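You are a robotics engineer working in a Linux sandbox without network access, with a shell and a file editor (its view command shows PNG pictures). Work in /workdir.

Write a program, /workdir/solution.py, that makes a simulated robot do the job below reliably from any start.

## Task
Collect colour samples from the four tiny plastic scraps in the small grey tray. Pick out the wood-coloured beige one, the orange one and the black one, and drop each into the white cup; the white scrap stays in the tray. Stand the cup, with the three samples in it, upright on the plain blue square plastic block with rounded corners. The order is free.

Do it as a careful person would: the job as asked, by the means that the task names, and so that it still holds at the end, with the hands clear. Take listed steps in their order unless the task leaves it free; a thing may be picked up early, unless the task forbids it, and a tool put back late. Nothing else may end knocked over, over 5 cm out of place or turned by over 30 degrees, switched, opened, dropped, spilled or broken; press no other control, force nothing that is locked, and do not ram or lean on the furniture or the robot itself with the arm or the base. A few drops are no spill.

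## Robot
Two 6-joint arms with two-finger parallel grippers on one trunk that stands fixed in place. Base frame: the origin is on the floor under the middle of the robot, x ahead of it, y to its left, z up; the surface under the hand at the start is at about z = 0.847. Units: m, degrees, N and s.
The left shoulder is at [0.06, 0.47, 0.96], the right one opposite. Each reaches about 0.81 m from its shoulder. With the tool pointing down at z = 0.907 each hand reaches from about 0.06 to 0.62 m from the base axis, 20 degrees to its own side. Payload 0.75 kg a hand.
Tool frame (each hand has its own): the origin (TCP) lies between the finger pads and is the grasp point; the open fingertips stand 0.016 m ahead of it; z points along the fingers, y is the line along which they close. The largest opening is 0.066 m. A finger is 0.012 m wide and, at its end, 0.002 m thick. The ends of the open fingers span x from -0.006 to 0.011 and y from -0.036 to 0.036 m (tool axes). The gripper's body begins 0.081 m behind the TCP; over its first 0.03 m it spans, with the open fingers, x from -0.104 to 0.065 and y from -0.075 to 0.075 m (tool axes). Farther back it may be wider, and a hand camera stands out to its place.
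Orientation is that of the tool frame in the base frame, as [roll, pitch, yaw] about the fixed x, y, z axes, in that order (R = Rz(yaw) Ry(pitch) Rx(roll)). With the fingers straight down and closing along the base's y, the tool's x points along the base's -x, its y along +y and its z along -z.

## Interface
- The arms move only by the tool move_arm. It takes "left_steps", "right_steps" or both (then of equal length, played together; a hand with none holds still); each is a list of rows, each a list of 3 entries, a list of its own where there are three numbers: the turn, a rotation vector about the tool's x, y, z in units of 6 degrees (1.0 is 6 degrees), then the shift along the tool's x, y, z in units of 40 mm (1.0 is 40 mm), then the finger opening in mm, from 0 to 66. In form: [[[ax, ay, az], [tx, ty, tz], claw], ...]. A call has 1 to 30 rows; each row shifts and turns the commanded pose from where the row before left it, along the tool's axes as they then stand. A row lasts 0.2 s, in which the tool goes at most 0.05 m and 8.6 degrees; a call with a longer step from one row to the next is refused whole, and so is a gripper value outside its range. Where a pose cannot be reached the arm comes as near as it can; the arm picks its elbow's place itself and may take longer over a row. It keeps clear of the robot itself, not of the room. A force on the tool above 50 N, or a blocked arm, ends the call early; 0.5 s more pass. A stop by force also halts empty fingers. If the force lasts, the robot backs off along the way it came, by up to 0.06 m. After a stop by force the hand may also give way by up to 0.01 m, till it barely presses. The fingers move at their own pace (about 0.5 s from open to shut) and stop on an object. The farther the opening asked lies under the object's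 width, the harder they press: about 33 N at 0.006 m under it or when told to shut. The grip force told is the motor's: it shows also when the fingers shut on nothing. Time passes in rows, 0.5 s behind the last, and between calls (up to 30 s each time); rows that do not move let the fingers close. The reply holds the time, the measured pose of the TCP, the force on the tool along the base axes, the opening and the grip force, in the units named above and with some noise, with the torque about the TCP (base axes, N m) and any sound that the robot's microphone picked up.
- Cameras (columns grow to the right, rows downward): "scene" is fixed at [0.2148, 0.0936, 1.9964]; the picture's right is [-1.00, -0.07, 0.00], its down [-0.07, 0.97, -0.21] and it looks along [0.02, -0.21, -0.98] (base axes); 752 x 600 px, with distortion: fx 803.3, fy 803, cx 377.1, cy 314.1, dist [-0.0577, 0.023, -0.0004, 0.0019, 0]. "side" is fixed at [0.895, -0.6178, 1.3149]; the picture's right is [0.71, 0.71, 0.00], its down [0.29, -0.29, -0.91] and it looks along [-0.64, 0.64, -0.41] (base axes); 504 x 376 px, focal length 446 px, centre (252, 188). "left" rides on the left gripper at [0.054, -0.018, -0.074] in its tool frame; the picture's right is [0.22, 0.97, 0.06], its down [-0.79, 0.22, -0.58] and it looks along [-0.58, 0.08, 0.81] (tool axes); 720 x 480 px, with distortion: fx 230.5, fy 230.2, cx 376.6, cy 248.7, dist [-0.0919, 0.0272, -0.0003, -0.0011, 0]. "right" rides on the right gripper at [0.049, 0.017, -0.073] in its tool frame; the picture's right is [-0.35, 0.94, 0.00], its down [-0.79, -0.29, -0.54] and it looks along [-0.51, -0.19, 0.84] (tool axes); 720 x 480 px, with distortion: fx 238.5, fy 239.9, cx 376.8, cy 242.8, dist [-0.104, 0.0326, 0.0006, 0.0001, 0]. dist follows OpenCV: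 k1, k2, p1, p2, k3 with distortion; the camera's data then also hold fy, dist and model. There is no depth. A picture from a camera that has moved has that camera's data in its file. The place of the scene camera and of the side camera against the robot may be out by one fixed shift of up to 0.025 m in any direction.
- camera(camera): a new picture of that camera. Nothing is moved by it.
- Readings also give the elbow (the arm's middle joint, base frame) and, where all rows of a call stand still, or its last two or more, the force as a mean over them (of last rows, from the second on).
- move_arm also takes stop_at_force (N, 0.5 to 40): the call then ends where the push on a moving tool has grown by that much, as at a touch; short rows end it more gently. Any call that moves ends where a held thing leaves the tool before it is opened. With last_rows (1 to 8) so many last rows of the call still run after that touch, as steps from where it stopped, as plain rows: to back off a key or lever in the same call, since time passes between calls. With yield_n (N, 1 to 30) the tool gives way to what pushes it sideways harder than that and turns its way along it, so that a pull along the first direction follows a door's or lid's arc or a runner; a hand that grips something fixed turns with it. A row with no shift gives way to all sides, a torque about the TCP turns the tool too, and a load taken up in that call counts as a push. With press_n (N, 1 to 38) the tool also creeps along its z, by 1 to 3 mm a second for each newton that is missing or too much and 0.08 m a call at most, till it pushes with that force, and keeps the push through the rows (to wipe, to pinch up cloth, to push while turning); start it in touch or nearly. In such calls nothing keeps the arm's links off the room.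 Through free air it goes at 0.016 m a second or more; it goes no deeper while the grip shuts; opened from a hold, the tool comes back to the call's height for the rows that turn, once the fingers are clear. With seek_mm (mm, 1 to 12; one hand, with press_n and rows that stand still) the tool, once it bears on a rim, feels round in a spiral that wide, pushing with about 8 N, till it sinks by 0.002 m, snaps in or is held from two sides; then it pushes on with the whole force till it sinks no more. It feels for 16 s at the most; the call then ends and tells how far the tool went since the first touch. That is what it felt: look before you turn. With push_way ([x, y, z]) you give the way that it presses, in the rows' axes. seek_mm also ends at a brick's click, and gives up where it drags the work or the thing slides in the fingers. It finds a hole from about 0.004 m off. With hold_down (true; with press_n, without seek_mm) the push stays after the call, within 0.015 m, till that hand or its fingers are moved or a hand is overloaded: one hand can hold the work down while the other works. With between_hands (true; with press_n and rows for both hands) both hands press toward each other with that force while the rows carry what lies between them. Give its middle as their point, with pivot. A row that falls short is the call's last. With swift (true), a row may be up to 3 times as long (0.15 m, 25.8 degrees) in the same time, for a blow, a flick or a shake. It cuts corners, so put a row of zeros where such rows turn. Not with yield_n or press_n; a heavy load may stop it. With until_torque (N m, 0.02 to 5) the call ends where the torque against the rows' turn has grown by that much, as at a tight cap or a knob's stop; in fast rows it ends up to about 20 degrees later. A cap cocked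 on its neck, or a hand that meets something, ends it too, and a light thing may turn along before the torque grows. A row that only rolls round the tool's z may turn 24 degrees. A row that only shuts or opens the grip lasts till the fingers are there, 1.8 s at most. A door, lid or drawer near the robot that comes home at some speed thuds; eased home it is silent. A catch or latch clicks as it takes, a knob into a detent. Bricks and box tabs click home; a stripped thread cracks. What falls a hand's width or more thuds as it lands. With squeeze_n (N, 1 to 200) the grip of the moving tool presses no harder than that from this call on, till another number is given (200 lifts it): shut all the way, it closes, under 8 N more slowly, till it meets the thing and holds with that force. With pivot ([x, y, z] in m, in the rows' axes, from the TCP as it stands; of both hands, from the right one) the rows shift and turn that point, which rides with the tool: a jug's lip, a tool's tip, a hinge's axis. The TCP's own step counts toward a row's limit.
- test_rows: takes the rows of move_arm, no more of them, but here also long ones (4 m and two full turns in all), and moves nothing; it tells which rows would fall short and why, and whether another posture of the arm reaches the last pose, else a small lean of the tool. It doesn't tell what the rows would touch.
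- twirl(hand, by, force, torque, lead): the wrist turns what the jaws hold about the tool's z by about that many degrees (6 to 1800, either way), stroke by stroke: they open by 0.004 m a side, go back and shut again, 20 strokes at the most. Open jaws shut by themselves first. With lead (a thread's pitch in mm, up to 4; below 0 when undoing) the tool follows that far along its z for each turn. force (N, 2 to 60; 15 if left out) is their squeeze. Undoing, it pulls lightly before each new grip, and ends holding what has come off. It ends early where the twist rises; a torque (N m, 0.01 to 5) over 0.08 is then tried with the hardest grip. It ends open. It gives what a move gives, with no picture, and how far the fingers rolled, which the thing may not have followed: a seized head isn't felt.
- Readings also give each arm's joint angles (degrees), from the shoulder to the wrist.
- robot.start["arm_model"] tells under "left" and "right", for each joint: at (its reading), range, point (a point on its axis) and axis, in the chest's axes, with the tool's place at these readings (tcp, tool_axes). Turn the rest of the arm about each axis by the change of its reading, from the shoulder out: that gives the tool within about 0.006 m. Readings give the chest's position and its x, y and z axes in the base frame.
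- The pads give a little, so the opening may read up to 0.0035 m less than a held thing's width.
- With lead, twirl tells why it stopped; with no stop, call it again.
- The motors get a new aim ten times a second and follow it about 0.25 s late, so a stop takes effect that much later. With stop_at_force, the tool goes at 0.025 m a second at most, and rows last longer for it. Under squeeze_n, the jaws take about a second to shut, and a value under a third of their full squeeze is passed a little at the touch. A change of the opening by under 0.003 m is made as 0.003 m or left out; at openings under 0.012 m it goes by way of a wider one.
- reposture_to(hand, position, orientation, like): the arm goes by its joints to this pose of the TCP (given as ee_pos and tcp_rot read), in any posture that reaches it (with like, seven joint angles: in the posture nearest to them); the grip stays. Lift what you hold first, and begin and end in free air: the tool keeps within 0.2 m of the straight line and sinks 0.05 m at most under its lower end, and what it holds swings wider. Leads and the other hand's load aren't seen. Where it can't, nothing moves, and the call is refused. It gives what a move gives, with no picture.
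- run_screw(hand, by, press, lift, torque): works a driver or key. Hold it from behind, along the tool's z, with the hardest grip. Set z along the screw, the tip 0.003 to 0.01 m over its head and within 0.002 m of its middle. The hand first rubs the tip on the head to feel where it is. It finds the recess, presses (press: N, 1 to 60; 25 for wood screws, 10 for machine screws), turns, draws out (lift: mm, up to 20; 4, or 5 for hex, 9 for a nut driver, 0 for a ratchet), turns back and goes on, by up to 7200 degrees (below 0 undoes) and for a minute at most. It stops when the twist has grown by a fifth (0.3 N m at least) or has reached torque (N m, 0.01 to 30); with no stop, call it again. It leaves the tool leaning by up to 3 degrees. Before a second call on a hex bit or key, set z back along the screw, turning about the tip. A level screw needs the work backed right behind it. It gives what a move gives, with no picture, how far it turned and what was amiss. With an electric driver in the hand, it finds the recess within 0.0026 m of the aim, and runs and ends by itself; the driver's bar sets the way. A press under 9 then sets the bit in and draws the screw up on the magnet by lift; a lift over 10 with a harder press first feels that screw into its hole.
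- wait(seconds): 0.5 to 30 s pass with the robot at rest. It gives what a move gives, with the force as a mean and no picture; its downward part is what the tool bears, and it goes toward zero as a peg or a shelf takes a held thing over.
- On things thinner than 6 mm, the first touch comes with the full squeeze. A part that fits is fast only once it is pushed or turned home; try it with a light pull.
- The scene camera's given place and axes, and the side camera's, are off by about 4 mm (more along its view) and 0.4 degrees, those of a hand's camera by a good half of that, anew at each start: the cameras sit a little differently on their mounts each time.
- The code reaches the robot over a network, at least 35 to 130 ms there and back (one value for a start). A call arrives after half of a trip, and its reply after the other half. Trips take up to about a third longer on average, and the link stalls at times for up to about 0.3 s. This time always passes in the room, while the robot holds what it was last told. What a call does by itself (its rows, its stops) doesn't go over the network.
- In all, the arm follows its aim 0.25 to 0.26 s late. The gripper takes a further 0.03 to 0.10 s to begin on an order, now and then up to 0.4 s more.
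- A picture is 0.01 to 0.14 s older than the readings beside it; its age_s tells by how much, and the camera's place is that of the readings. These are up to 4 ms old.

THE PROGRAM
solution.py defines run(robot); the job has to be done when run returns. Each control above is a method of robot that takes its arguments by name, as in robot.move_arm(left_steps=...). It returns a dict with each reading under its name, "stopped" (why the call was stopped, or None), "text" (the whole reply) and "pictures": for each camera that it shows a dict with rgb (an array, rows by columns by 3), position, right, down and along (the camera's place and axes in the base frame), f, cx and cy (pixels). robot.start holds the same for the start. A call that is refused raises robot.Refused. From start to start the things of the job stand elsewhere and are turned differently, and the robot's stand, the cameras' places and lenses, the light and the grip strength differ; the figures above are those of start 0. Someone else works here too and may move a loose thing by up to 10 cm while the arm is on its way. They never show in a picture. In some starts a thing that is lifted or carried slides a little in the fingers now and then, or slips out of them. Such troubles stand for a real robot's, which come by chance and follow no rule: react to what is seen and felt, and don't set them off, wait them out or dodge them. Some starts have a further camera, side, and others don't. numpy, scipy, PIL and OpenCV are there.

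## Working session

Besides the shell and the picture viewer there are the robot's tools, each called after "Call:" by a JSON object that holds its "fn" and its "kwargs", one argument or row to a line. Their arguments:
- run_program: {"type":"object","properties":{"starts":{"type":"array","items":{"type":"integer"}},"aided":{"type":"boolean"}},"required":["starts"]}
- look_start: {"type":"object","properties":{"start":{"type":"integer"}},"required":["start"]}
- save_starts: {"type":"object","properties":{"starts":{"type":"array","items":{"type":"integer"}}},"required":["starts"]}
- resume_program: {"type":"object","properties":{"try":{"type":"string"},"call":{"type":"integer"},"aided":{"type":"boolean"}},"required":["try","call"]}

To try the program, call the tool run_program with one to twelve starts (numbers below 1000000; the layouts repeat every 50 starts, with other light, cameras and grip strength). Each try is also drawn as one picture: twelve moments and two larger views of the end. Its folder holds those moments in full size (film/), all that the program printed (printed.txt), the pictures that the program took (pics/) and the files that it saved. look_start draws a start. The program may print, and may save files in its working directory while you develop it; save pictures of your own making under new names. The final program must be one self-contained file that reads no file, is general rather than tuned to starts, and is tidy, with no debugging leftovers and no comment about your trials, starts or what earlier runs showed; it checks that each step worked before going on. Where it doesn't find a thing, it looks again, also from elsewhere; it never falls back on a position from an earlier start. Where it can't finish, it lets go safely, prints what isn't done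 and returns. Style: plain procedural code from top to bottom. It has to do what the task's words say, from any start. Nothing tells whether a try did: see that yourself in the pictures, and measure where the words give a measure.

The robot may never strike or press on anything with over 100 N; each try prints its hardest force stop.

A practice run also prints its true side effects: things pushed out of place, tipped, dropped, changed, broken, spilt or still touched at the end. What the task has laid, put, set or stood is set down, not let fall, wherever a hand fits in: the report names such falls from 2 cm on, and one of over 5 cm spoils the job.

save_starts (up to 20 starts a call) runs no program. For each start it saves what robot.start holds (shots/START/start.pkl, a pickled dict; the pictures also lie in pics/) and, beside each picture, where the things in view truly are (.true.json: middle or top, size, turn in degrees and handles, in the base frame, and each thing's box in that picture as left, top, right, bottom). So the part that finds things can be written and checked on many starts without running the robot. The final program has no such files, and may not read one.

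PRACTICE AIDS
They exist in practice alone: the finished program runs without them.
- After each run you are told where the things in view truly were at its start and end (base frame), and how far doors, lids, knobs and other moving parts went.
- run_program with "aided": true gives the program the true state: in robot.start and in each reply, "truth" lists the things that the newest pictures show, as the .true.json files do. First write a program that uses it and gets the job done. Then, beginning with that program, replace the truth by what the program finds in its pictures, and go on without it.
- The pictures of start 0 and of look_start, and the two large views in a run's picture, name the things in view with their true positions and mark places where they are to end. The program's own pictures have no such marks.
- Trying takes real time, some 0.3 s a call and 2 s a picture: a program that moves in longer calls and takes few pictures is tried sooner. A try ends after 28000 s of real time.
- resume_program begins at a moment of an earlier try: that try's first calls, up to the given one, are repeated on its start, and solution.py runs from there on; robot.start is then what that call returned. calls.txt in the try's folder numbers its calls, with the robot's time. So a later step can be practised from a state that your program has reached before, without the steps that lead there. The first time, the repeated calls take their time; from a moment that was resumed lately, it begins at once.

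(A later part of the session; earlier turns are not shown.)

Call:
{"fn": "run_program", "kwargs": {
  "starts": [2,4,7,9,10,13,14,15,17,18,20,22],
  "aided": true
}}

```text
start 2: the program ran to its end; ended at 14 s after 7 calls; force stops 0; side effects: none; picture: runs/011_start2/film.png
truly, at the start (base frame, m): purge scrap middle [0.436, 0.105, 0.857], turned 49.0 degrees; desiccant cup middle [0.432, -0.134, 0.887], turned -60.0 degrees; purge scrap middle [0.416, 0.159, 0.857], turned -169.0 degrees; purge scrap middle [0.434, 0.136, 0.857], turned -22.0 degrees; weighing riser top [0.394, -0.299, 0.876], turned -22.0 degrees; purge scrap middle [0.436, 0.074, 0.857], turned -103.0 degrees; scrap tray middle [0.436, 0.122, 0.871], turned -103.0 degrees; weighing riser middle [0.394, -0.299, 0.862], turned -18.0 degrees; printed bracket middle [0.548, -0.162, 0.866], turned -31.0 degrees; printed gear middle [0.565, -0.029, 0.855], turned 114.0 degrees; sponge middle [0.546, -0.304, 0.863]
truly, at the end (base frame, m): purge scrap middle [0.436, 0.105, 0.857], turned 49.0 degrees; desiccant cup middle [0.432, -0.134, 0.887], turned -60.0 degrees; purge scrap middle [0.416, 0.159, 0.857], turned -169.0 degrees; purge scrap middle [0.434, 0.136, 0.857], turned -22.0 degrees; weighing riser top [0.394, -0.299, 0.876], turned -22.0 degrees; scrap tray middle [0.436, 0.122, 0.871], turned -103.0 degrees; purge scrap middle [0.436, 0.074, 0.857], turned -103.0 degrees; printed gear middle [0.565, -0.029, 0.855], turned 114.0 degrees; printed gear middle [0.667, -0.039, 0.855], turned -64.0 degrees; printed bracket middle [0.548, -0.162, 0.866], turned -31.0 degrees; weighing riser middle [0.394, -0.299, 0.862], turned -18.0 degrees; printer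 nine screen middle [0.714, 0.056, 1.304], turned to -0.0 degrees (shut -12.0, open 25.0); sponge middle [0.546, -0.304, 0.863]; printed bracket middle [0.704, -0.259, 0.866], turned -14.0 degrees; build sheet middle [0.899, -0.044, 1.037], turned -96.0 degrees
truly, parts that move: printer nine screen turns from -12 (shut) to 25 (open) degrees: -0 at the start, -0 to -0 on the way, -0 at the end
*arguments, tries)
    ~~~~^^^^^^^^^^^^^^^^^^^
  File "solution.py", line 1028, in collect
    arm = take_from_tray(job, colour, tries)
  File "solution.py", line 993, in take_from_tray
    plans = {hand: plan_pick(job, job[hand], scrap, scraps.values()) for hand in HANDS}
                   ~~~~~~~~~^^^^^^^^^^^^^^^^^^^^^^^^^^^^^^^^^^^^^^^^
  File "solution.py", line 802, in plan_pick
    dev_say("  plan", arm["name"], colour, values * [57, 57, 57, 1e3, 1e3, 1e3], round(total, 1))  #DEV
                                   ^^^^^^
NameError: name 'colour' is not defined. Did you mean: 'colours'?

start 4: the program ran to its end; ended at 14 s after 7 calls; force stops 0; side effects: none; picture: runs/011_start4/film.png
truly, at the start (base frame, m): purge scrap middle [0.34, 0.117, 0.864], turned -14.0 degrees; desiccant cup middle [0.362, -0.226, 0.892], turned 87.0 degrees; purge scrap middle [0.352, 0.084, 0.864], turned 23.0 degrees; purge scrap middle [0.375, 0.069, 0.864], turned 169.0 degrees; weighing riser top [0.489, -0.394, 0.885], turned 5.0 degrees; weighing riser middle [0.489, -0.394, 0.87], turned 9.0 degrees; sanding block middle [0.612, -0.304, 0.869], turned -27.0 degrees; purge scrap middle [0.357, 0.024, 0.864], turned -104.0 degrees; scrap tray middle [0.358, 0.068, 0.878], turned -104.0 degrees
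truly, at the end (base frame, m): purge scrap middle [0.34, 0.117, 0.864], turned -14.0 degrees; desiccant cup middle [0.362, -0.226, 0.892], turned 87.0 degrees; purge scrap middle [0.352, 0.084, 0.864], turned 23.0 degrees; purge scrap middle [0.375, 0.069, 0.864], turned 169.0 degrees; weighing riser top [0.489, -0.394, 0.885], turned 5.0 degrees; scrap tray middle [0.358, 0.068, 0.878], turned -104.0 degrees; purge scrap middle [0.357, 0.024, 0.864], turned -104.0 degrees; printed bracket middle [0.553, 0.053, 0.874], turned -63.0 degrees; printed gear middle [0.597, 0.156, 0.862], turned -5.0 degrees; sponge middle [0.615, -0.05, 0.87]; printed gear middle [0.577, 0.265, 0.862], turned -105.0 degrees; printed bracket middle [0.73, -0.012, 0.874], turned -12.0 degrees; nail brush middle [0.666, -0.19, 0.871], turned -129.0 degrees; printed clip middle [0.747, -0.096, 0.862], turned 23.0 degrees; sanding block middle [0.612, -0.304, 0.869], turned -27.0 degrees
*arguments, tries)
    ~~~~^^^^^^^^^^^^^^^^^^^
  File "solution.py", line 1028, in collect
    arm = take_from_tray(job, colour, tries)
  File "solution.py", line 993, in take_from_tray
    plans = {hand: plan_pick(job, job[hand], scrap, scraps.values()) for hand in HANDS}
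                   ~~~~~~~~~^^^^^^^^^^^^^^^^^^^^^^^^^^^^^^^^^^^^^^^^
  File "solution.py", line 802, in plan_pick
    dev_say("  plan", arm["name"], colour, values * [57, 57, 57, 1e3, 1e3, 1e3], round(total, 1))  #DEV
                                   ^^^^^^
NameError: name 'colour' is not defined. Did you mean: 'colours'?

start 7: the program ran to its end; ended at 13 s after 7 calls; force stops 0; side effects: none; picture: runs/011_start7/film.png
truly, at the start (base frame, m): purge scrap middle [0.337, 0.159, 0.854], turned -62.0 degrees; desiccant cup middle [0.476, -0.078, 0.884], turned 33.0 degrees; purge scrap middle [0.341, 0.097, 0.854], turned -32.0 degrees; purge scrap middle [0.364, 0.14, 0.854], turned -83.0 degrees; weighing riser top [0.482, -0.263, 0.872], turned 134.0 degrees; scrap tray middle [0.343, 0.113, 0.868], turned -96.0 degrees; purge scrap middle [0.348, 0.068, 0.854], turned -96.0 degrees; weighing riser middle [0.482, -0.263, 0.858], turned 138.0 degrees; sponge middle [0.589, -0.094, 0.86]; printed gear middle [0.589, 0.099, 0.852], turned -96.0 degrees; nail brush middle [0.629, -0.211, 0.861], turned -144.0 degrees
truly, at the end (base frame, m): purge scrap middle [0.337, 0.159, 0.854], turned -62.0 degrees; desiccant cup middle [0.476, -0.078, 0.884], turned 33.0 degrees; purge scrap middle [0.341, 0.097, 0.854], turned -32.0 degrees; purge scrap middle [0.364, 0.14, 0.854], turned -83.0 degrees; weighing riser top [0.482, -0.263, 0.872], turned 134.0 degrees; scrap tray middle [0.343, 0.113, 0.868], turned -96.0 degrees; purge scrap middle [0.348, 0.068, 0.854], turned -96.0 degrees; printed gear middle [0.589, 0.099, 0.852], turned -96.0 degrees; printed bracket middle [0.647, 0.048, 0.864], turned 15.0 degrees; printed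 gear middle [0.621, 0.208, 0.852], turned -96.0 degrees; sponge middle [0.589, -0.094, 0.86]; printed bracket middle [0.674, -0.103, 0.864], turned 79.0 degrees; weighing riser middle [0.482, -0.263, 0.858], turned 138.0 degrees; nail brush middle [0.629, -0.211, 0.861], turned -144.0 degrees; printer nine screen middle [0.671, 0.254, 1.301], turned to -0.0 degrees (shut -12.0, open 25.0)
truly, parts that move: printer nine screen turns from -12 (shut) to 25 (open) degrees: -0 at the start, -0 to -0 on the way, -0 at the end
*arguments, tries)
    ~~~~^^^^^^^^^^^^^^^^^^^
  File "solution.py", line 1028, in collect
    arm = take_from_tray(job, colour, tries)
  File "solution.py", line 993, in take_from_tray
    plans = {hand: plan_pick(job, job[hand], scrap, scraps.values()) for hand in HANDS}
                   ~~~~~~~~~^^^^^^^^^^^^^^^^^^^^^^^^^^^^^^^^^^^^^^^^
  File "solution.py", line 802, in plan_pick
    dev_say("  plan", arm["name"], colour, values * [57, 57, 57, 1e3, 1e3, 1e3], round(total, 1))  #DEV
                                   ^^^^^^
NameError: name 'colour' is not defined. Did you mean: 'colours'?

start 9: the program ran to its end; ended at 14 s after 7 calls; force stops 0; side effects: none; picture: runs/011_start9/film.png
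truly, at the start (base frame, m): purge scrap middle [0.374, -0.12, 0.863], turned -5.0 degrees; desiccant cup middle [0.418, 0.063, 0.888], turned -85.0 degrees; purge scrap middle [0.371, -0.167, 0.863], turned 125.0 degrees; purge scrap middle [0.339, -0.171, 0.863], turned -158.0 degrees; weighing riser top [0.382, 0.269, 0.883], turned -108.0 degrees; scrap tray middle [0.365, -0.166, 0.877], turned -97.0 degrees; purge scrap middle [0.369, -0.21, 0.863], turned -97.0 degrees; weighing riser middle [0.382, 0.269, 0.868], turned -104.0 degrees; printed bracket middle [0.53, 0.018, 0.872], turned 5.0 degrees; printed gear middle [0.529, 0.133, 0.861], turned -121.0 degrees; sponge middle [0.619, -0.15, 0.869]; printed gear middle [0.607, 0.074, 0.861], turned -97.0 degrees
truly, at the end (base frame, m): purge scrap middle [0.374, -0.12, 0.863], turned -5.0 degrees; desiccant cup middle [0.418, 0.063, 0.888], turned -85.0 degrees; purge scrap middle [0.371, -0.167, 0.863], turned 125.0 degrees; purge scrap middle [0.339, -0.171, 0.863], turned -158.0 degrees; weighing riser top [0.382, 0.269, 0.883], turned -108.0 degrees; scrap tray middle [0.365, -0.166, 0.877], turned -97.0 degrees; purge scrap middle [0.369, -0.21, 0.863], turned -97.0 degrees; printed bracket middle [0.53, 0.018, 0.872], turned 5.0 degrees; sponge middle [0.619, -0.15, 0.869]; nail brush middle [0.635, -0.305, 0.87], turned -86.0 degrees; printed gear middle [0.607, 0.074, 0.861], turned -97.0 degrees; printed gear middle [0.529, 0.133, 0.861], turned -121.0 degrees; sanding block middle [0.525, -0.445, 0.868], turned -75.0 degrees; printed bracket middle [0.741, -0.142, 0.872], turned 58.0 degrees; printed clip middle [0.728, -0.252, 0.86], turned 32.0 degrees; weighing riser middle [0.382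, 0.269, 0.868], turned -104.0 degrees
*arguments, tries)
    ~~~~^^^^^^^^^^^^^^^^^^^
  File "solution.py", line 1028, in collect
    arm = take_from_tray(job, colour, tries)
  File "solution.py", line 993, in take_from_tray
    plans = {hand: plan_pick(job, job[hand], scrap, scraps.values()) for hand in HANDS}
                   ~~~~~~~~~^^^^^^^^^^^^^^^^^^^^^^^^^^^^^^^^^^^^^^^^
  File "solution.py", line 802, in plan_pick
    dev_say("  plan", arm["name"], colour, values * [57, 57, 57, 1e3, 1e3, 1e3], round(total, 1))  #DEV
                                   ^^^^^^
NameError: name 'colour' is not defined. Did you mean: 'colours'?

start 10: the program ran to its end; ended at 17 s after 7 calls; force stops 0; side effects: none; picture: runs/011_start10/film.png
truly, at the start (base frame, m): purge scrap middle [0.368, 0.008, 0.856], turned 141.0 degrees; desiccant cup middle [0.409, -0.246, 0.881], turned -1.0 degrees; purge scrap middle [0.416, 0.014, 0.856], turned -85.0 degrees; purge scrap middle [0.394, 0.039, 0.856], turned -104.0 degrees; weighing riser top [0.418, -0.451, 0.876], turned 15.0 degrees; weighing riser middle [0.418, -0.451, 0.861], turned 19.0 degrees; sanding block middle [0.563, -0.346, 0.861], turned -26.0 degrees; purge scrap middle [0.399, -0.027, 0.856], turned -93.0 degrees; sponge middle [0.544, -0.124, 0.862]; nail brush middle [0.595, -0.208, 0.863], turned -158.0 degrees; filament spool middle [0.509, 0.818, 0.989], turned -36.0 degrees; scrap tray middle [0.391, 0.016, 0.867], turned -93.0 degrees; printed gear middle [0.59, 0.218, 0.854], turned -112.0 degrees; printed clip middle [0.594, -0.527, 0.854], turned 55.0 degrees
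truly, at the end (base frame, m): purge scrap middle [0.368, 0.008, 0.856], turned 141.0 degrees; desiccant cup middle [0.409, -0.246, 0.881], turned -1.0 degrees; purge scrap middle [0.416, 0.014, 0.856], turned -85.0 degrees; purge scrap middle [0.394, 0.039, 0.856], turned -104.0 degrees; weighing riser top [0.418, -0.451, 0.876], turned 15.0 degrees; scrap tray middle [0.391, 0.016, 0.867], turned -93.0 degrees; purge scrap middle [0.399, -0.027, 0.856], turned -93.0 degrees; sponge middle [0.544, -0.124, 0.862]; printed gear middle [0.586, 0.115, 0.854], turned -6.0 degrees; printed bracket middle [0.638, 0.044, 0.865], turned -13.0 degrees; printed gear middle [0.59, 0.218, 0.854], turned -112.0 degrees; nail brush middle [0.595, -0.208, 0.863], turned -158.0 degrees; printed bracket middle [0.694, -0.107, 0.865], turned -1.0 degrees; sanding block middle [0.563, -0.346, 0.861], turned -26.0 degrees
*arguments, tries)
    ~~~~^^^^^^^^^^^^^^^^^^^
  File "solution.py", line 1028, in collect
    arm = take_from_tray(job, colour, tries)
  File "solution.py", line 993, in take_from_tray
    plans = {hand: plan_pick(job, job[hand], scrap, scraps.values()) for hand in HANDS}
                   ~~~~~~~~~^^^^^^^^^^^^^^^^^^^^^^^^^^^^^^^^^^^^^^^^
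  File "solution.py", line 802, in plan_pick
    dev_say("  plan", arm["name"], colour, values * [57, 57, 57, 1e3, 1e3, 1e3], round(total, 1))  #DEV
                                   ^^^^^^
NameError: name 'colour' is not defined. Did you mean: 'colours'?

start 13: the program ran to its end; ended at 18 s after 7 calls; force stops 0; side effects: none; picture: runs/011_start13/film.png
truly, at the start (base frame, m): purge scrap middle [0.504, 0.227, 0.869], turned -49.0 degrees; desiccant cup middle [0.538, 0.004, 0.894], turned 8.0 degrees; purge scrap middle [0.518, 0.154, 0.869], turned -117.0 degrees; purge scrap middle [0.53, 0.193, 0.869], turned -123.0 degrees; weighing riser top [0.452, -0.103, 0.888], turned 77.0 degrees; weighing riser middle [0.452, -0.103, 0.874], turned 81.0 degrees; scrap tray middle [0.539, 0.181, 0.881], turned -85.0 degrees; purge scrap middle [0.553, 0.139, 0.869], turned -85.0 degrees; sponge middle [0.62, -0.042, 0.875]; printed gear middle [0.663, 0.134, 0.867], turned -116.0 degrees
truly, at the end (base frame, m): purge scrap middle [0.504, 0.227, 0.869], turned -49.0 degrees; desiccant cup middle [0.538, 0.004, 0.894], turned 8.0 degrees; purge scrap middle [0.518, 0.154, 0.869], turned -117.0 degrees; purge scrap middle [0.53, 0.193, 0.869], turned -123.0 degrees; weighing riser top [0.452, -0.103, 0.888], turned 77.0 degrees; scrap tray middle [0.539, 0.181, 0.881], turned -85.0 degrees; purge scrap middle [0.553, 0.139, 0.869], turned -85.0 degrees; printed gear middle [0.663, 0.134, 0.867], turned -116.0 degrees; printed gear middle [0.669, 0.259, 0.867], turned -69.0 degrees; printed bracket middle [0.667, 0.056, 0.878], turned -36.0 degrees; sponge middle [0.62, -0.042, 0.875]; weighing riser middle [0.452, -0.103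, 0.874], turned 81.0 degrees; build sheet middle [0.947, 0.166, 1.05], turned -97.0 degrees; printed bracket middle [0.799, -0.092, 0.878], turned 41.0 degrees; printer nine bed middle [0.956, 0.165, 1.039], slid to -0.12 (shut -0.22, open 0.024)
truly, parts that move: printer nine bed slides from -220 (shut) to 24 (open) mm: -120 at the start, -120 to -120 on the way, -120 at the end
*arguments, tries)
    ~~~~^^^^^^^^^^^^^^^^^^^
  File "solution.py", line 1028, in collect
    arm = take_from_tray(job, colour, tries)
  File "solution.py", line 993, in take_from_tray
    plans = {hand: plan_pick(job, job[hand], scrap, scraps.values()) for hand in HANDS}
                   ~~~~~~~~~^^^^^^^^^^^^^^^^^^^^^^^^^^^^^^^^^^^^^^^^
  File "solution.py", line 802, in plan_pick
    dev_say("  plan", arm["name"], colour, values * [57, 57, 57, 1e3, 1e3, 1e3], round(total, 1))  #DEV
                                   ^^^^^^
NameError: name 'colour' is not defined. Did you mean: 'colours'?

start 14: the program ran to its end; ended at 13 s after 7 calls; force stops 0; side effects: none; picture: runs/011_start14/film.png
truly, at the start (base frame, m): purge scrap middle [0.449, 0.15, 0.864], turned -8.0 degrees; desiccant cup middle [0.402, -0.049, 0.893], turned -94.0 degrees; purge scrap middle [0.4, 0.161, 0.864], turned 141.0 degrees; purge scrap middle [0.409, 0.122, 0.864], turned -146.0 degrees; weighing riser top [0.307, -0.259, 0.882], turned 166.0 degrees; scrap tray middle [0.419, 0.114, 0.875], turned -101.0 degrees; purge scrap middle [0.42, 0.069, 0.864], turned -101.0 degrees; weighing riser middle [0.307, -0.259, 0.868], turned 170.0 degrees; nail brush middle [0.568, -0.106, 0.872], turned -83.0 degrees; printed bracket middle [0.607, 0.135, 0.873], turned -5.0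 degrees; sponge middle [0.6, 0.016, 0.871]
truly, at the end (base frame, m): purge scrap middle [0.449, 0.15, 0.864], turned -8.0 degrees; desiccant cup middle [0.402, -0.049, 0.893], turned -94.0 degrees; purge scrap middle [0.4, 0.161, 0.864], turned 141.0 degrees; purge scrap middle [0.409, 0.122, 0.864], turned -146.0 degrees; weighing riser top [0.307, -0.259, 0.882], turned 166.0 degrees; purge scrap middle [0.42, 0.069, 0.864], turned -101.0 degrees; scrap tray middle [0.419, 0.114, 0.875], turned -101.0 degrees; printed bracket middle [0.607, 0.135, 0.873], turned -5.0 degrees; sponge middle [0.6, 0.016, 0.871]; nail brush middle [0.568, -0.106, 0.872], turned -83.0 degrees; printed bracket middle [0.7, 0.069, 0.873], turned 13.0 degrees; printed gear middle [0.65, 0.243, 0.862], turned -21.0 degrees; printed clip middle [0.74, -0.014, 0.862], turned -114.0 degrees; weighing riser middle [0.307, -0.259, 0.868], turned 170.0 degrees; printed gear middle [0.62, 0.356, 0.862], turned -59.0 degrees; sanding block middle [0.629, -0.231, 0.87], turned 20.0 degrees
*arguments, tries)
    ~~~~^^^^^^^^^^^^^^^^^^^
  File "solution.py", line 1028, in collect
    arm = take_from_tray(job, colour, tries)
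  File "solution.py", line 993, in take_from_tray
    plans = {hand: plan_pick(job, job[hand], scrap, scraps.values()) for hand in HANDS}
                   ~~~~~~~~~^^^^^^^^^^^^^^^^^^^^^^^^^^^^^^^^^^^^^^^^
  File "solution.py", line 802, in plan_pick
    dev_say("  plan", arm["name"], colour, values * [57, 57, 57, 1e3, 1e3, 1e3], round(total, 1))  #DEV
                                   ^^^^^^
NameError: name 'colour' is not defined. Did you mean: 'colours'?

start 15: the program ran to its end; ended at 13 s after 7 calls; force stops 0; side effects: none; picture: runs/011_start15/film.png
truly, at the start (base frame, m): purge scrap middle [0.364, 0.218, 0.859], turned -118.0 degrees; desiccant cup middle [0.346, -0.137, 0.885], turned 3.0 degrees; purge scrap middle [0.37, 0.179, 0.859], turned -36.0 degrees; purge scrap middle [0.347, 0.152, 0.859], turned 102.0 degrees; weighing riser top [0.347, -0.277, 0.877], turned -95.0 degrees; scrap tray middle [0.355, 0.159, 0.871], turned -103.0 degrees; purge scrap middle [0.355, 0.111, 0.859], turned -103.0 degrees; weighing riser middle [0.347, -0.277, 0.863], turned -91.0 degrees; sponge middle [0.588, -0.122, 0.865]; printed gear middle [0.578, 0.167, 0.856], turned -32.0 degrees; printed bracket middle [0.62, 0.032, 0.867], turned 6.0 degrees
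truly, at the end (base frame, m): purge scrap middle [0.364, 0.218, 0.859], turned -118.0 degrees; desiccant cup middle [0.346, -0.137, 0.885], turned 3.0 degrees; purge scrap middle [0.37, 0.179, 0.859], turned -36.0 degrees; purge scrap middle [0.347, 0.152, 0.859], turned 102.0 degrees; weighing riser top [0.347, -0.277, 0.877], turned -95.0 degrees; scrap tray middle [0.355, 0.159, 0.871], turned -103.0 degrees; purge scrap middle [0.355, 0.111, 0.859], turned -103.0 degrees; printed gear middle [0.578, 0.167, 0.856], turned -32.0 degrees; printed bracket middle [0.62, 0.032, 0.867], turned 6.0 degrees; sponge middle [0.588, -0.122, 0.865]; weighing riser middle [0.347, -0.277, 0.863], turned -91.0 degrees; printed bracket middle [0.692, -0.084, 0.867], turned 24.0 degrees; nail brush middle [0.649, -0.211, 0.865], turned -155.0 degrees
*arguments, tries)
    ~~~~^^^^^^^^^^^^^^^^^^^
  File "solution.py", line 1028, in collect
    arm = take_from_tray(job, colour, tries)
  File "solution.py", line 993, in take_from_tray
    plans = {hand: plan_pick(job, job[hand], scrap, scraps.values()) for hand in HANDS}
                   ~~~~~~~~~^^^^^^^^^^^^^^^^^^^^^^^^^^^^^^^^^^^^^^^^
  File "solution.py", line 802, in plan_pick
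    dev_say("  plan", arm["name"], colour, values * [57, 57, 57, 1e3, 1e3, 1e3], round(total, 1))  #DEV
                                   ^^^^^^
NameError: name 'colour' is not defined. Did you mean: 'colours'?

start 17: the program ran to its end; ended at 14 s after 7 calls; force stops 0; side effects: none; picture: runs/011_start17/film.png
truly, at the start (base frame, m): purge scrap middle [0.405, 0.119, 0.862], turned 58.0 degrees; desiccant cup middle [0.475, -0.036, 0.89], turned -90.0 degrees; purge scrap middle [0.349, 0.121, 0.862], turned -5.0 degrees; purge scrap middle [0.367, 0.185, 0.862], turned -154.0 degrees; weighing riser top [0.294, -0.269, 0.88], turned 53.0 degrees; scrap tray middle [0.379, 0.126, 0.874], turned -95.0 degrees; purge scrap middle [0.385, 0.082, 0.862], turned -95.0 degrees; weighing riser middle [0.294, -0.269, 0.866], turned 57.0 degrees; printed bracket middle [0.522, 0.133, 0.873], turned -8.0 degrees; printed gear middle [0.531, 0.198, 0.86], turned -20.0 degrees; printed gear middle [0.586, 0.301, 0.86], turned -133.0 degrees; sponge middle [0.569, -0.09, 0.869]; printer nine screen middle [0.652, 0.31, 1.31], turned to -0.0 degrees (shut -12.0, open 25.0); sanding block middle [0.548, -0.31, 0.867], turned -70.0 degrees; printer nine lamp key middle [0.704, 0.15, 1.309], slid to -0.0 (shut 0.0, open 0.002)
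truly, at the end (base frame, m): purge scrap middle [0.405, 0.119, 0.862], turned 58.0 degrees; desiccant cup middle [0.475, -0.036, 0.89], turned -90.0 degrees; purge scrap middle [0.349, 0.121, 0.862], turned -5.0 degrees; purge scrap middle [0.367, 0.185, 0.862], turned -154.0 degrees; weighing riser top [0.294, -0.269, 0.88], turned 53.0 degrees; purge scrap middle [0.385, 0.082, 0.862], turned -95.0 degrees; scrap tray middle [0.379, 0.126, 0.874], turned -95.0 degrees; printed bracket middle [0.522, 0.133, 0.873], turned -8.0 degrees; printed gear middle [0.531, 0.198, 0.86], turned -20.0 degrees; sponge middle [0.569, -0.09, 0.869]; printed gear middle [0.586, 0.301, 0.86], turned -133.0 degrees; printed bracket middle [0.678, -0.005, 0.873], turned -19.0 degrees; weighing riser middle [0.294, -0.269, 0.866], turned 57.0 degrees; printed clip middle [0.672, -0.103, 0.86], turned 45.0 degrees; nail brush middle [0.632, -0.211, 0.869], turned -142.0 degrees; usb stick middle [0.723, -0.172, 0.857], turned 123.0 degrees
truly, parts that move: printer nine screen turns from -12 (shut) to 25 (open) degrees: -0 at the start, -0 to -0 on the way, -0 at the end; printer nine lamp key slides from 0 (shut) to 2 (open) mm: -0 at the start, -0 to -0 on the way, -0 at the end
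*arguments, tries)
    ~~~~^^^^^^^^^^^^^^^^^^^
  File "solution.py", line 1028, in collect
    arm = take_from_tray(job, colour, tries)
  File "solution.py", line 993, in take_from_tray
    plans = {hand: plan_pick(job, job[hand], scrap, scraps.values()) for hand in HANDS}
                   ~~~~~~~~~^^^^^^^^^^^^^^^^^^^^^^^^^^^^^^^^^^^^^^^^
  File "solution.py", line 802, in plan_pick
    dev_say("  plan", arm["name"], colour, values * [57, 57, 57, 1e3, 1e3, 1e3], round(total, 1))  #DEV
                                   ^^^^^^
NameError: name 'colour' is not defined. Did you mean: 'colours'?

start 18: the program ran to its end; ended at 15 s after 7 calls; force stops 0; side effects: none; picture: runs/011_start18/film.png
truly, at the start (base frame, m): purge scrap middle [0.365, -0.018, 0.86], turned -162.0 degrees; desiccant cup middle [0.421, -0.266, 0.886], turned -37.0 degrees; purge scrap middle [0.361, 0.05, 0.86], turned -149.0 degrees; purge scrap middle [0.393, -0.016, 0.86], turned -57.0 degrees; weighing riser top [0.291, -0.476, 0.88], turned -162.0 degrees; weighing riser middle [0.291, -0.476, 0.865], turned -158.0 degrees; printed clip middle [0.497, -0.52, 0.858], turned 69.0 degrees; filament spool middle [0.531, 0.777, 0.993], turned -38.0 degrees; sanding block middle [0.607, -0.444, 0.865], turned -22.0 degrees; purge scrap middle [0.375, -0.063, 0.86], turned -104.0 degrees; nail brush middle [0.618, -0.23, 0.867], turned -157.0 degrees; printed gear middle [0.599, 0.201, 0.858], turned -53.0 degrees; sponge middle [0.568, -0.134, 0.866]; scrap tray middle [0.377, -0.016, 0.873], turned -104.0 degrees
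truly, at the end (base frame, m): purge scrap middle [0.365, -0.018, 0.86], turned -162.0 degrees; desiccant cup middle [0.421, -0.266, 0.886], turned -37.0 degrees; purge scrap middle [0.361, 0.05, 0.86], turned -149.0 degrees; purge scrap middle [0.393, -0.016, 0.86], turned -57.0 degrees; weighing riser top [0.291, -0.476, 0.88], turned -162.0 degrees; scrap tray middle [0.377, -0.016, 0.873], turned -104.0 degrees; purge scrap middle [0.375, -0.063, 0.86], turned -104.0 degrees; sponge middle [0.568, -0.134, 0.866]; printed bracket middle [0.622, -0.017, 0.87], turned -48.0 degrees; printed gear middle [0.609, 0.065, 0.858], turned -99.0 degrees; printed gear middle [0.599, 0.201, 0.858], turned -53.0 degrees; nail brush middle [0.618, -0.23, 0.867], turned -157.0 degrees; printed bracket middle [0.765, -0.145, 0.87], turned -31.0 degrees; printed clip middle [0.764, -0.233, 0.858], turned 50.0 degrees
*arguments, tries)
    ~~~~^^^^^^^^^^^^^^^^^^^
  File "solution.py", line 1028, in collect
    arm = take_from_tray(job, colour, tries)
  File "solution.py", line 993, in take_from_tray
    plans = {hand: plan_pick(job, job[hand], scrap, scraps.values()) for hand in HANDS}
                   ~~~~~~~~~^^^^^^^^^^^^^^^^^^^^^^^^^^^^^^^^^^^^^^^^
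  File "solution.py", line 802, in plan_pick
    dev_say("  plan", arm["name"], colour, values * [57, 57, 57, 1e3, 1e3, 1e3], round(total, 1))  #DEV
                                   ^^^^^^
NameError: name 'colour' is not defined. Did you mean: 'colours'?

start 20: the program ran to its end; ended at 14 s after 7 calls; force stops 0; side effects: none; picture: runs/011_start20/film.png
truly, at the start (base frame, m): purge scrap middle [0.415, 0.152, 0.866], turned 7.0 degrees; desiccant cup middle [0.478, -0.109, 0.893], turned 2.0 degrees; purge scrap middle [0.38, 0.192, 0.866], turned -153.0 degrees; purge scrap middle [0.38, 0.123, 0.866], turned -88.0 degrees; weighing riser top [0.363, -0.178, 0.888], turned 72.0 degrees; weighing riser middle [0.363, -0.178, 0.873], turned 76.0 degrees; scrap tray middle [0.391, 0.15, 0.878], turned -74.0 degrees; purge scrap middle [0.413, 0.11, 0.866], turned -74.0 degrees; printed bracket middle [0.579, 0.109, 0.877], turned -64.0 degrees; printed gear middle [0.543, 0.236, 0.865], turned -47.0 degrees
truly, at the end (base frame, m): purge scrap middle [0.415, 0.152, 0.866], turned 7.0 degrees; desiccant cup middle [0.478, -0.109, 0.893], turned 2.0 degrees; purge scrap middle [0.38, 0.192, 0.866], turned -153.0 degrees; purge scrap middle [0.38, 0.123, 0.866], turned -88.0 degrees; weighing riser top [0.363, -0.178, 0.888], turned 72.0 degrees; scrap tray middle [0.391, 0.15, 0.878], turned -74.0 degrees; purge scrap middle [0.413, 0.11, 0.866], turned -74.0 degrees; printed gear middle [0.543, 0.236, 0.865], turned -47.0 degrees; printed bracket middle [0.579, 0.109, 0.877], turned -64.0 degrees; printed gear middle [0.652, 0.188, 0.865], turned -27.0 degrees; weighing riser middle [0.363, -0.178, 0.873], turned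 76.0 degrees; sponge middle [0.69, -0.075, 0.873]; nail brush middle [0.659, -0.189, 0.874], turned -155.0 degrees
*arguments, tries)
    ~~~~^^^^^^^^^^^^^^^^^^^
  File "solution.py", line 1028, in collect
    arm = take_from_tray(job, colour, tries)
  File "solution.py", line 993, in take_from_tray
    plans = {hand: plan_pick(job, job[hand], scrap, scraps.values()) for hand in HANDS}
                   ~~~~~~~~~^^^^^^^^^^^^^^^^^^^^^^^^^^^^^^^^^^^^^^^^
  File "solution.py", line 802, in plan_pick
    dev_say("  plan", arm["name"], colour, values * [57, 57, 57, 1e3, 1e3, 1e3], round(total, 1))  #DEV
                                   ^^^^^^
NameError: name 'colour' is not defined. Did you mean: 'colours'?

start 22: the program ran to its end; ended at 15 s after 7 calls; force stops 0; side effects: none; picture: runs/011_start22/film.png
truly, at the start (base frame, m): purge scrap middle [0.373, 0.066, 0.862], turned 51.0 degrees; desiccant cup middle [0.324, -0.221, 0.887], turned 2.0 degrees; purge scrap middle [0.353, -0.004, 0.862], turned -175.0 degrees; purge scrap middle [0.337, 0.056, 0.862], turned -151.0 degrees; weighing riser top [0.416, -0.388, 0.882], turned -153.0 degrees; weighing riser middle [0.416, -0.388, 0.867], turned -149.0 degrees; purge scrap middle [0.395, -0.017, 0.862], turned -77.0 degrees; filament spool middle [0.512, 0.8, 0.994], turned -35.0 degrees; sanding block middle [0.58, -0.4, 0.866], turned -12.0 degrees; scrap tray middle [0.376, 0.025, 0.874], turned -77.0 degrees
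truly, at the end (base frame, m): purge scrap middle [0.373, 0.066, 0.862], turned 51.0 degrees; desiccant cup middle [0.324, -0.221, 0.887], turned 2.0 degrees; purge scrap middle [0.353, -0.004, 0.862], turned -175.0 degrees; purge scrap middle [0.337, 0.056, 0.862], turned -151.0 degrees; weighing riser top [0.416, -0.388, 0.882], turned -153.0 degrees; scrap tray middle [0.376, 0.025, 0.874], turned -77.0 degrees; purge scrap middle [0.395, -0.017, 0.862], turned -77.0 degrees; printed bracket middle [0.55, 0.018, 0.87], turned 8.0 degrees; printed gear middle [0.517, 0.191, 0.859], turned -83.0 degrees; sponge middle [0.591, -0.098, 0.868]; printed gear middle [0.622, 0.162, 0.859], turned -11.0 degrees; printed bracket middle [0.713, -0.094, 0.87], turned 45.0 degrees; nail brush middle [0.664, -0.294, 0.868], turned -115.0 degrees; weighing riser middle [0.416, -0.388, 0.867], turned -149.0 degrees; printed clip middle [0.749, -0.246, 0.859], turned 99.0 degrees
*arguments, tries)
    ~~~~^^^^^^^^^^^^^^^^^^^
  File "solution.py", line 1028, in collect
    arm = take_from_tray(job, colour, tries)
  File "solution.py", line 993, in take_from_tray
    plans = {hand: plan_pick(job, job[hand], scrap, scraps.values()) for hand in HANDS}
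                   ~~~~~~~~~^^^^^^^^^^^^^^^^^^^^^^^^^^^^^^^^^^^^^^^^
  File "solution.py", line 802, in plan_pick
    dev_say("  plan", arm["name"], colour, values * [57, 57, 57, 1e3, 1e3, 1e3], round(total, 1))  #DEV
                                   ^^^^^^
NameError: name 'colour' is not defined. Did you mean: 'colours'?
```

```bash
cd /workdir && ls && ls src dev && wc -l src/* && cat src/a_head.py src/b_cam.py src/c_fingers.py
```

```text
dev
pics
runs
shots
solution.py
src
start0
view
dev:
build.py
camerr.py
common.py
cupshape.py
cupv.py
data.py
err1.py
fing.py
fing2.py
fingfit.py
fric.py
geo.py
handtest.py
hooks.py
montage.py
ov.py
pic.py
plans.py
scenetest.py
scr0.py
scr1.py
scr2.py
shapefit.py
show.py
st2.py
stats.py
sum.py
tr.py
x_drag.py
xlib.py
zoom.py

src:
a_head.py
b_cam.py
c_fingers.py
d_things.py
e_belief.py
f_scraps.py
g_motion.py
h_look.py
i_plan.py
j_find.py
k_run.py
   17 src/a_head.py
  109 src/b_cam.py
   47 src/c_fingers.py
   70 src/d_things.py
  184 src/e_belief.py
   65 src/f_scraps.py
  162 src/g_motion.py
   37 src/h_look.py
  188 src/i_plan.py
   73 src/j_find.py
  172 src/k_run.py
 1124 total
"""Put the beige, orange and black scraps into the cup and stand the cup on the blue block."""
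import cv2
import numpy as np
from scipy import ndimage
from scipy.spatial.transform import Rotation

UP = np.array([0.0, 0.0, 1.0])
SAMPLES = ("beige", "black", "orange")


class Setback(Exception):
    """A step did not work out."""


def require(condition, trouble):
    if not condition:
        raise Setback(trouble)


# ---------------------------------------------------------------- pictures

def turn(rotvec):
    return Rotation.from_rotvec(rotvec).as_matrix()


def unit(v):
    return v / np.maximum(np.linalg.norm(v, axis=-1, keepdims=True), 1e-12)


def make_view(picture):
    """A picture with its camera and its tones: log brightness, warmth and greenness."""
    rgb = np.asarray(picture["rgb"], np.float32)
    red, green, blue = cv2.split(np.log(cv2.GaussianBlur(rgb, (0, 0), 0.7) + 10))
    axes = np.array([picture["right"], picture["down"], picture["along"]], float)
    return {"tone": cv2.merge([(red + green + blue) / 3, red - blue, green - (red + blue) / 2]),
            "free": np.ones(rgb.shape[:2], np.float32),
            "eye": np.array(picture["position"], float),
            "axes": Rotation.from_matrix(axes).as_matrix(),
            "focal": np.array([picture["f"], picture.get("fy", picture["f"])], float),
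            "centre": np.array([picture["cx"], picture["cy"]], float),
            "dist": np.array(picture.get("dist", np.zeros(5)), float)}


def distort(view, x, y):
    k1, k2, p1, p2, k3 = view["dist"]
    x, y = np.clip(x, -30, 30), np.clip(y, -30, 30)
    r2 = np.minimum(x * x + y * y, 9.0)
    gain = 1 + r2 * (k1 + r2 * (k2 + r2 * k3)) + 2 * (p1 * y + p2 * x)
    return np.stack([x * gain + p2 * r2, y * gain + p1 * r2], -1)


def project(view, points):
    q = (points - view["eye"]) @ view["axes"].T
    depth = np.maximum(q[..., 2], 1e-4)
    return distort(view, q[..., 0] / depth, q[..., 1] / depth) * view["focal"] + view["centre"]


def rays(view, pixels):
    wanted = (np.asarray(pixels, float) - view["centre"]) / view["focal"]
    q = wanted.copy()
    for _ in range(25):
        q += 0.8 * (wanted - distort(view, q[..., 0], q[..., 1]))
    return unit(np.concatenate([q, np.ones_like(q[..., :1])], -1) @ view["axes"])


def sample(image, pixels):
    grid = np.float32(pixels).reshape(len(pixels), -1, 2)
    return cv2.remap(image, grid, None, cv2.INTER_LINEAR).reshape(pixels.shape[:-1] + image.shape[2:])


def shifted(view, shift, rotvec, pivot):
    """The view with its camera turned about the pivot and then shifted."""
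    rot = turn(rotvec)
    return dict(view, eye=pivot + rot @ (view["eye"] - pivot) + shift, axes=view["axes"] @ rot.T)


def edge_strength(view, pixels, normals, contrast, offsets):
    """How well the tone steps across the normals suit the expected contrast, from 0 to 1.

    A contrast is three weights: brighter inside, cooler inside, and any step in brightness.
    """
    line = pixels[:, None] + offsets[:, None] * normals[:, None]
    inside, outside = line - normals[:, None], line + normals[:, None]
    step = sample(view["tone"], inside) - sample(view["tone"], outside)
    clear = np.minimum(sample(view["free"], inside), sample(view["free"], outside)) > 0.999
    raw = (contrast[:, :1] * step[..., 0] - contrast[:, 1:2] * step[..., 1]
           + contrast[:, 2:] * np.abs(step[..., 0]))
    raw = np.maximum(raw, 0) * clear
    return raw / (raw + 0.15)


def fit_edges(model, guess, mean, information, reaches):
    """Pull a model's outline onto the picture's edges, against a Gaussian prior.

    model(values, like) gives the view, the outline's points, points just outside them and
    their contrasts; like fixes which points are visible. Gives the values, their information,
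    the share of the visible outline that lies on edges and the share that is visible.
    """
    values = np.array(guess, float)
    for reach in reaches:
        view, points, beyond, contrast = model(values, values)
        pixels = project(view, points)
        normals = unit(project(view, beyond) - pixels)
        offsets = np.linspace(-reach, reach, 4 * int(np.ceil(reach)) + 1)
        strength = edge_strength(view, pixels, normals, contrast, offsets)
        votes = ndimage.uniform_filter1d(strength, 3, axis=0) * np.exp(-0.5 * (offsets / reach) ** 2)
        peak = votes.argmax(1)
        near = np.abs(offsets - offsets[peak][:, None]) < 1.3
        best = (strength * near).max(1)
        pull = np.maximum(strength - 0.75 * best[:, None], 0) * near + 1e-9
        gap = pull @ offsets / pull.sum(1)
        slopes = []
        for nudge in np.eye(len(values)) * 1e-5:
            moved = project(*model(values + nudge, values)[:2])
            slopes.append(((moved - pixels) * normals).sum(1) / 1e-5)
        slopes = np.array(slopes).T
        visible = sample(view["free"], pixels) > 0.999
        change = np.zeros(len(values))
        for scale in (reach, reach / 2, reach / 3, reach / 4):
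            miss = gap - slopes @ change
            weight = 0.6 * np.minimum(best, 0.5) * visible / (1 + (miss / max(scale, 0.6)) ** 2) ** 2
            total = information + slopes.T @ (slopes * weight[:, None])
            change = np.linalg.solve(total, slopes.T @ (weight * gap) + information @ (mean - values))
        values += change
    on_edge = visible & (np.abs(gap - slopes @ change) < 1.0) & (best > 0.25)
    return values, total, on_edge.sum() / max(visible.sum(), 1), visible.mean()


# ---------------------------------------------------------------- fingers

TIP = np.array([0.0033, 0.0, 0.016])    # middle of the fingertips in the tool frame


def finger_edge(back, side, opening, camera_side, outer):
    """Points on one long edge of a wedge-shaped finger, so far back from its tip."""
    x = 0.0078 + 0.206 * back if camera_side else -0.0009 - 0.355 * back
    if camera_side:
        x = x + np.clip(back - 0.054, 0, 0.008)
    y = np.minimum(0.0018 + 0.427 * back, 0.028) if outer else 0.095 * back - 0.0001
    return np.stack([x, side * (opening / 2 + y), TIP[2] - back], -1)


def find_camera_mount(view, opening, mean, information):
    """Correct a hand camera's place in the tool frame by the outline of the fingers."""
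    back = np.linspace(0.001, 0.046, 16)
    lines = []
    for side in (-1, 1):
        lines += [finger_edge(back, side, opening, True, True),
                  finger_edge(back, side, opening, False, False),
                  np.linspace([0, side * opening / 2, 0.0144], [0.006, side * opening / 2, 0.0144], 5)]
    points = np.vstack(lines)
    along = np.vstack([np.tile(unit(line[-1] - line[0]), (len(line), 1)) for line in lines])
    core = np.sign(points) * [0, opening / 2 + 0.005, 0] + [0.002, 0, -0.005]
    outward = unit(np.cross(along, points - view["eye"]))
    outward *= np.sign(((points - core) * outward).sum(1))[:, None]
    contrast = np.tile([-1.0, 0, 0], (len(points), 1))

    def model(values, _):
        return shifted(view, values[:3], values[3:], view["eye"]), points, points + 1e-3 * outward, contrast

    return fit_edges(model, mean, mean, information, (20, 12, 8, 5, 3, 2))


def mask_fingers(view, opening):
    """Mark what the fingers hide in a view that is given in the tool frame."""
    hidden = np.zeros(view["free"].shape, np.uint8)
    for side in (-1, 1):
        for start in np.arange(0, 0.075, 0.005):
            back = np.array([start, start + 0.005])
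            corners = np.vstack([finger_edge(back, side, opening, a, b) for a in (0, 1) for b in (0, 1)])
            pixels = np.int32(np.clip(project(view, corners), -2000, 2000))
            cv2.fillConvexPoly(hidden, cv2.convexHull(pixels), 1)
    view["free"] = np.float32(1 - cv2.dilate(hidden, np.ones((7, 7), np.uint8)))
```

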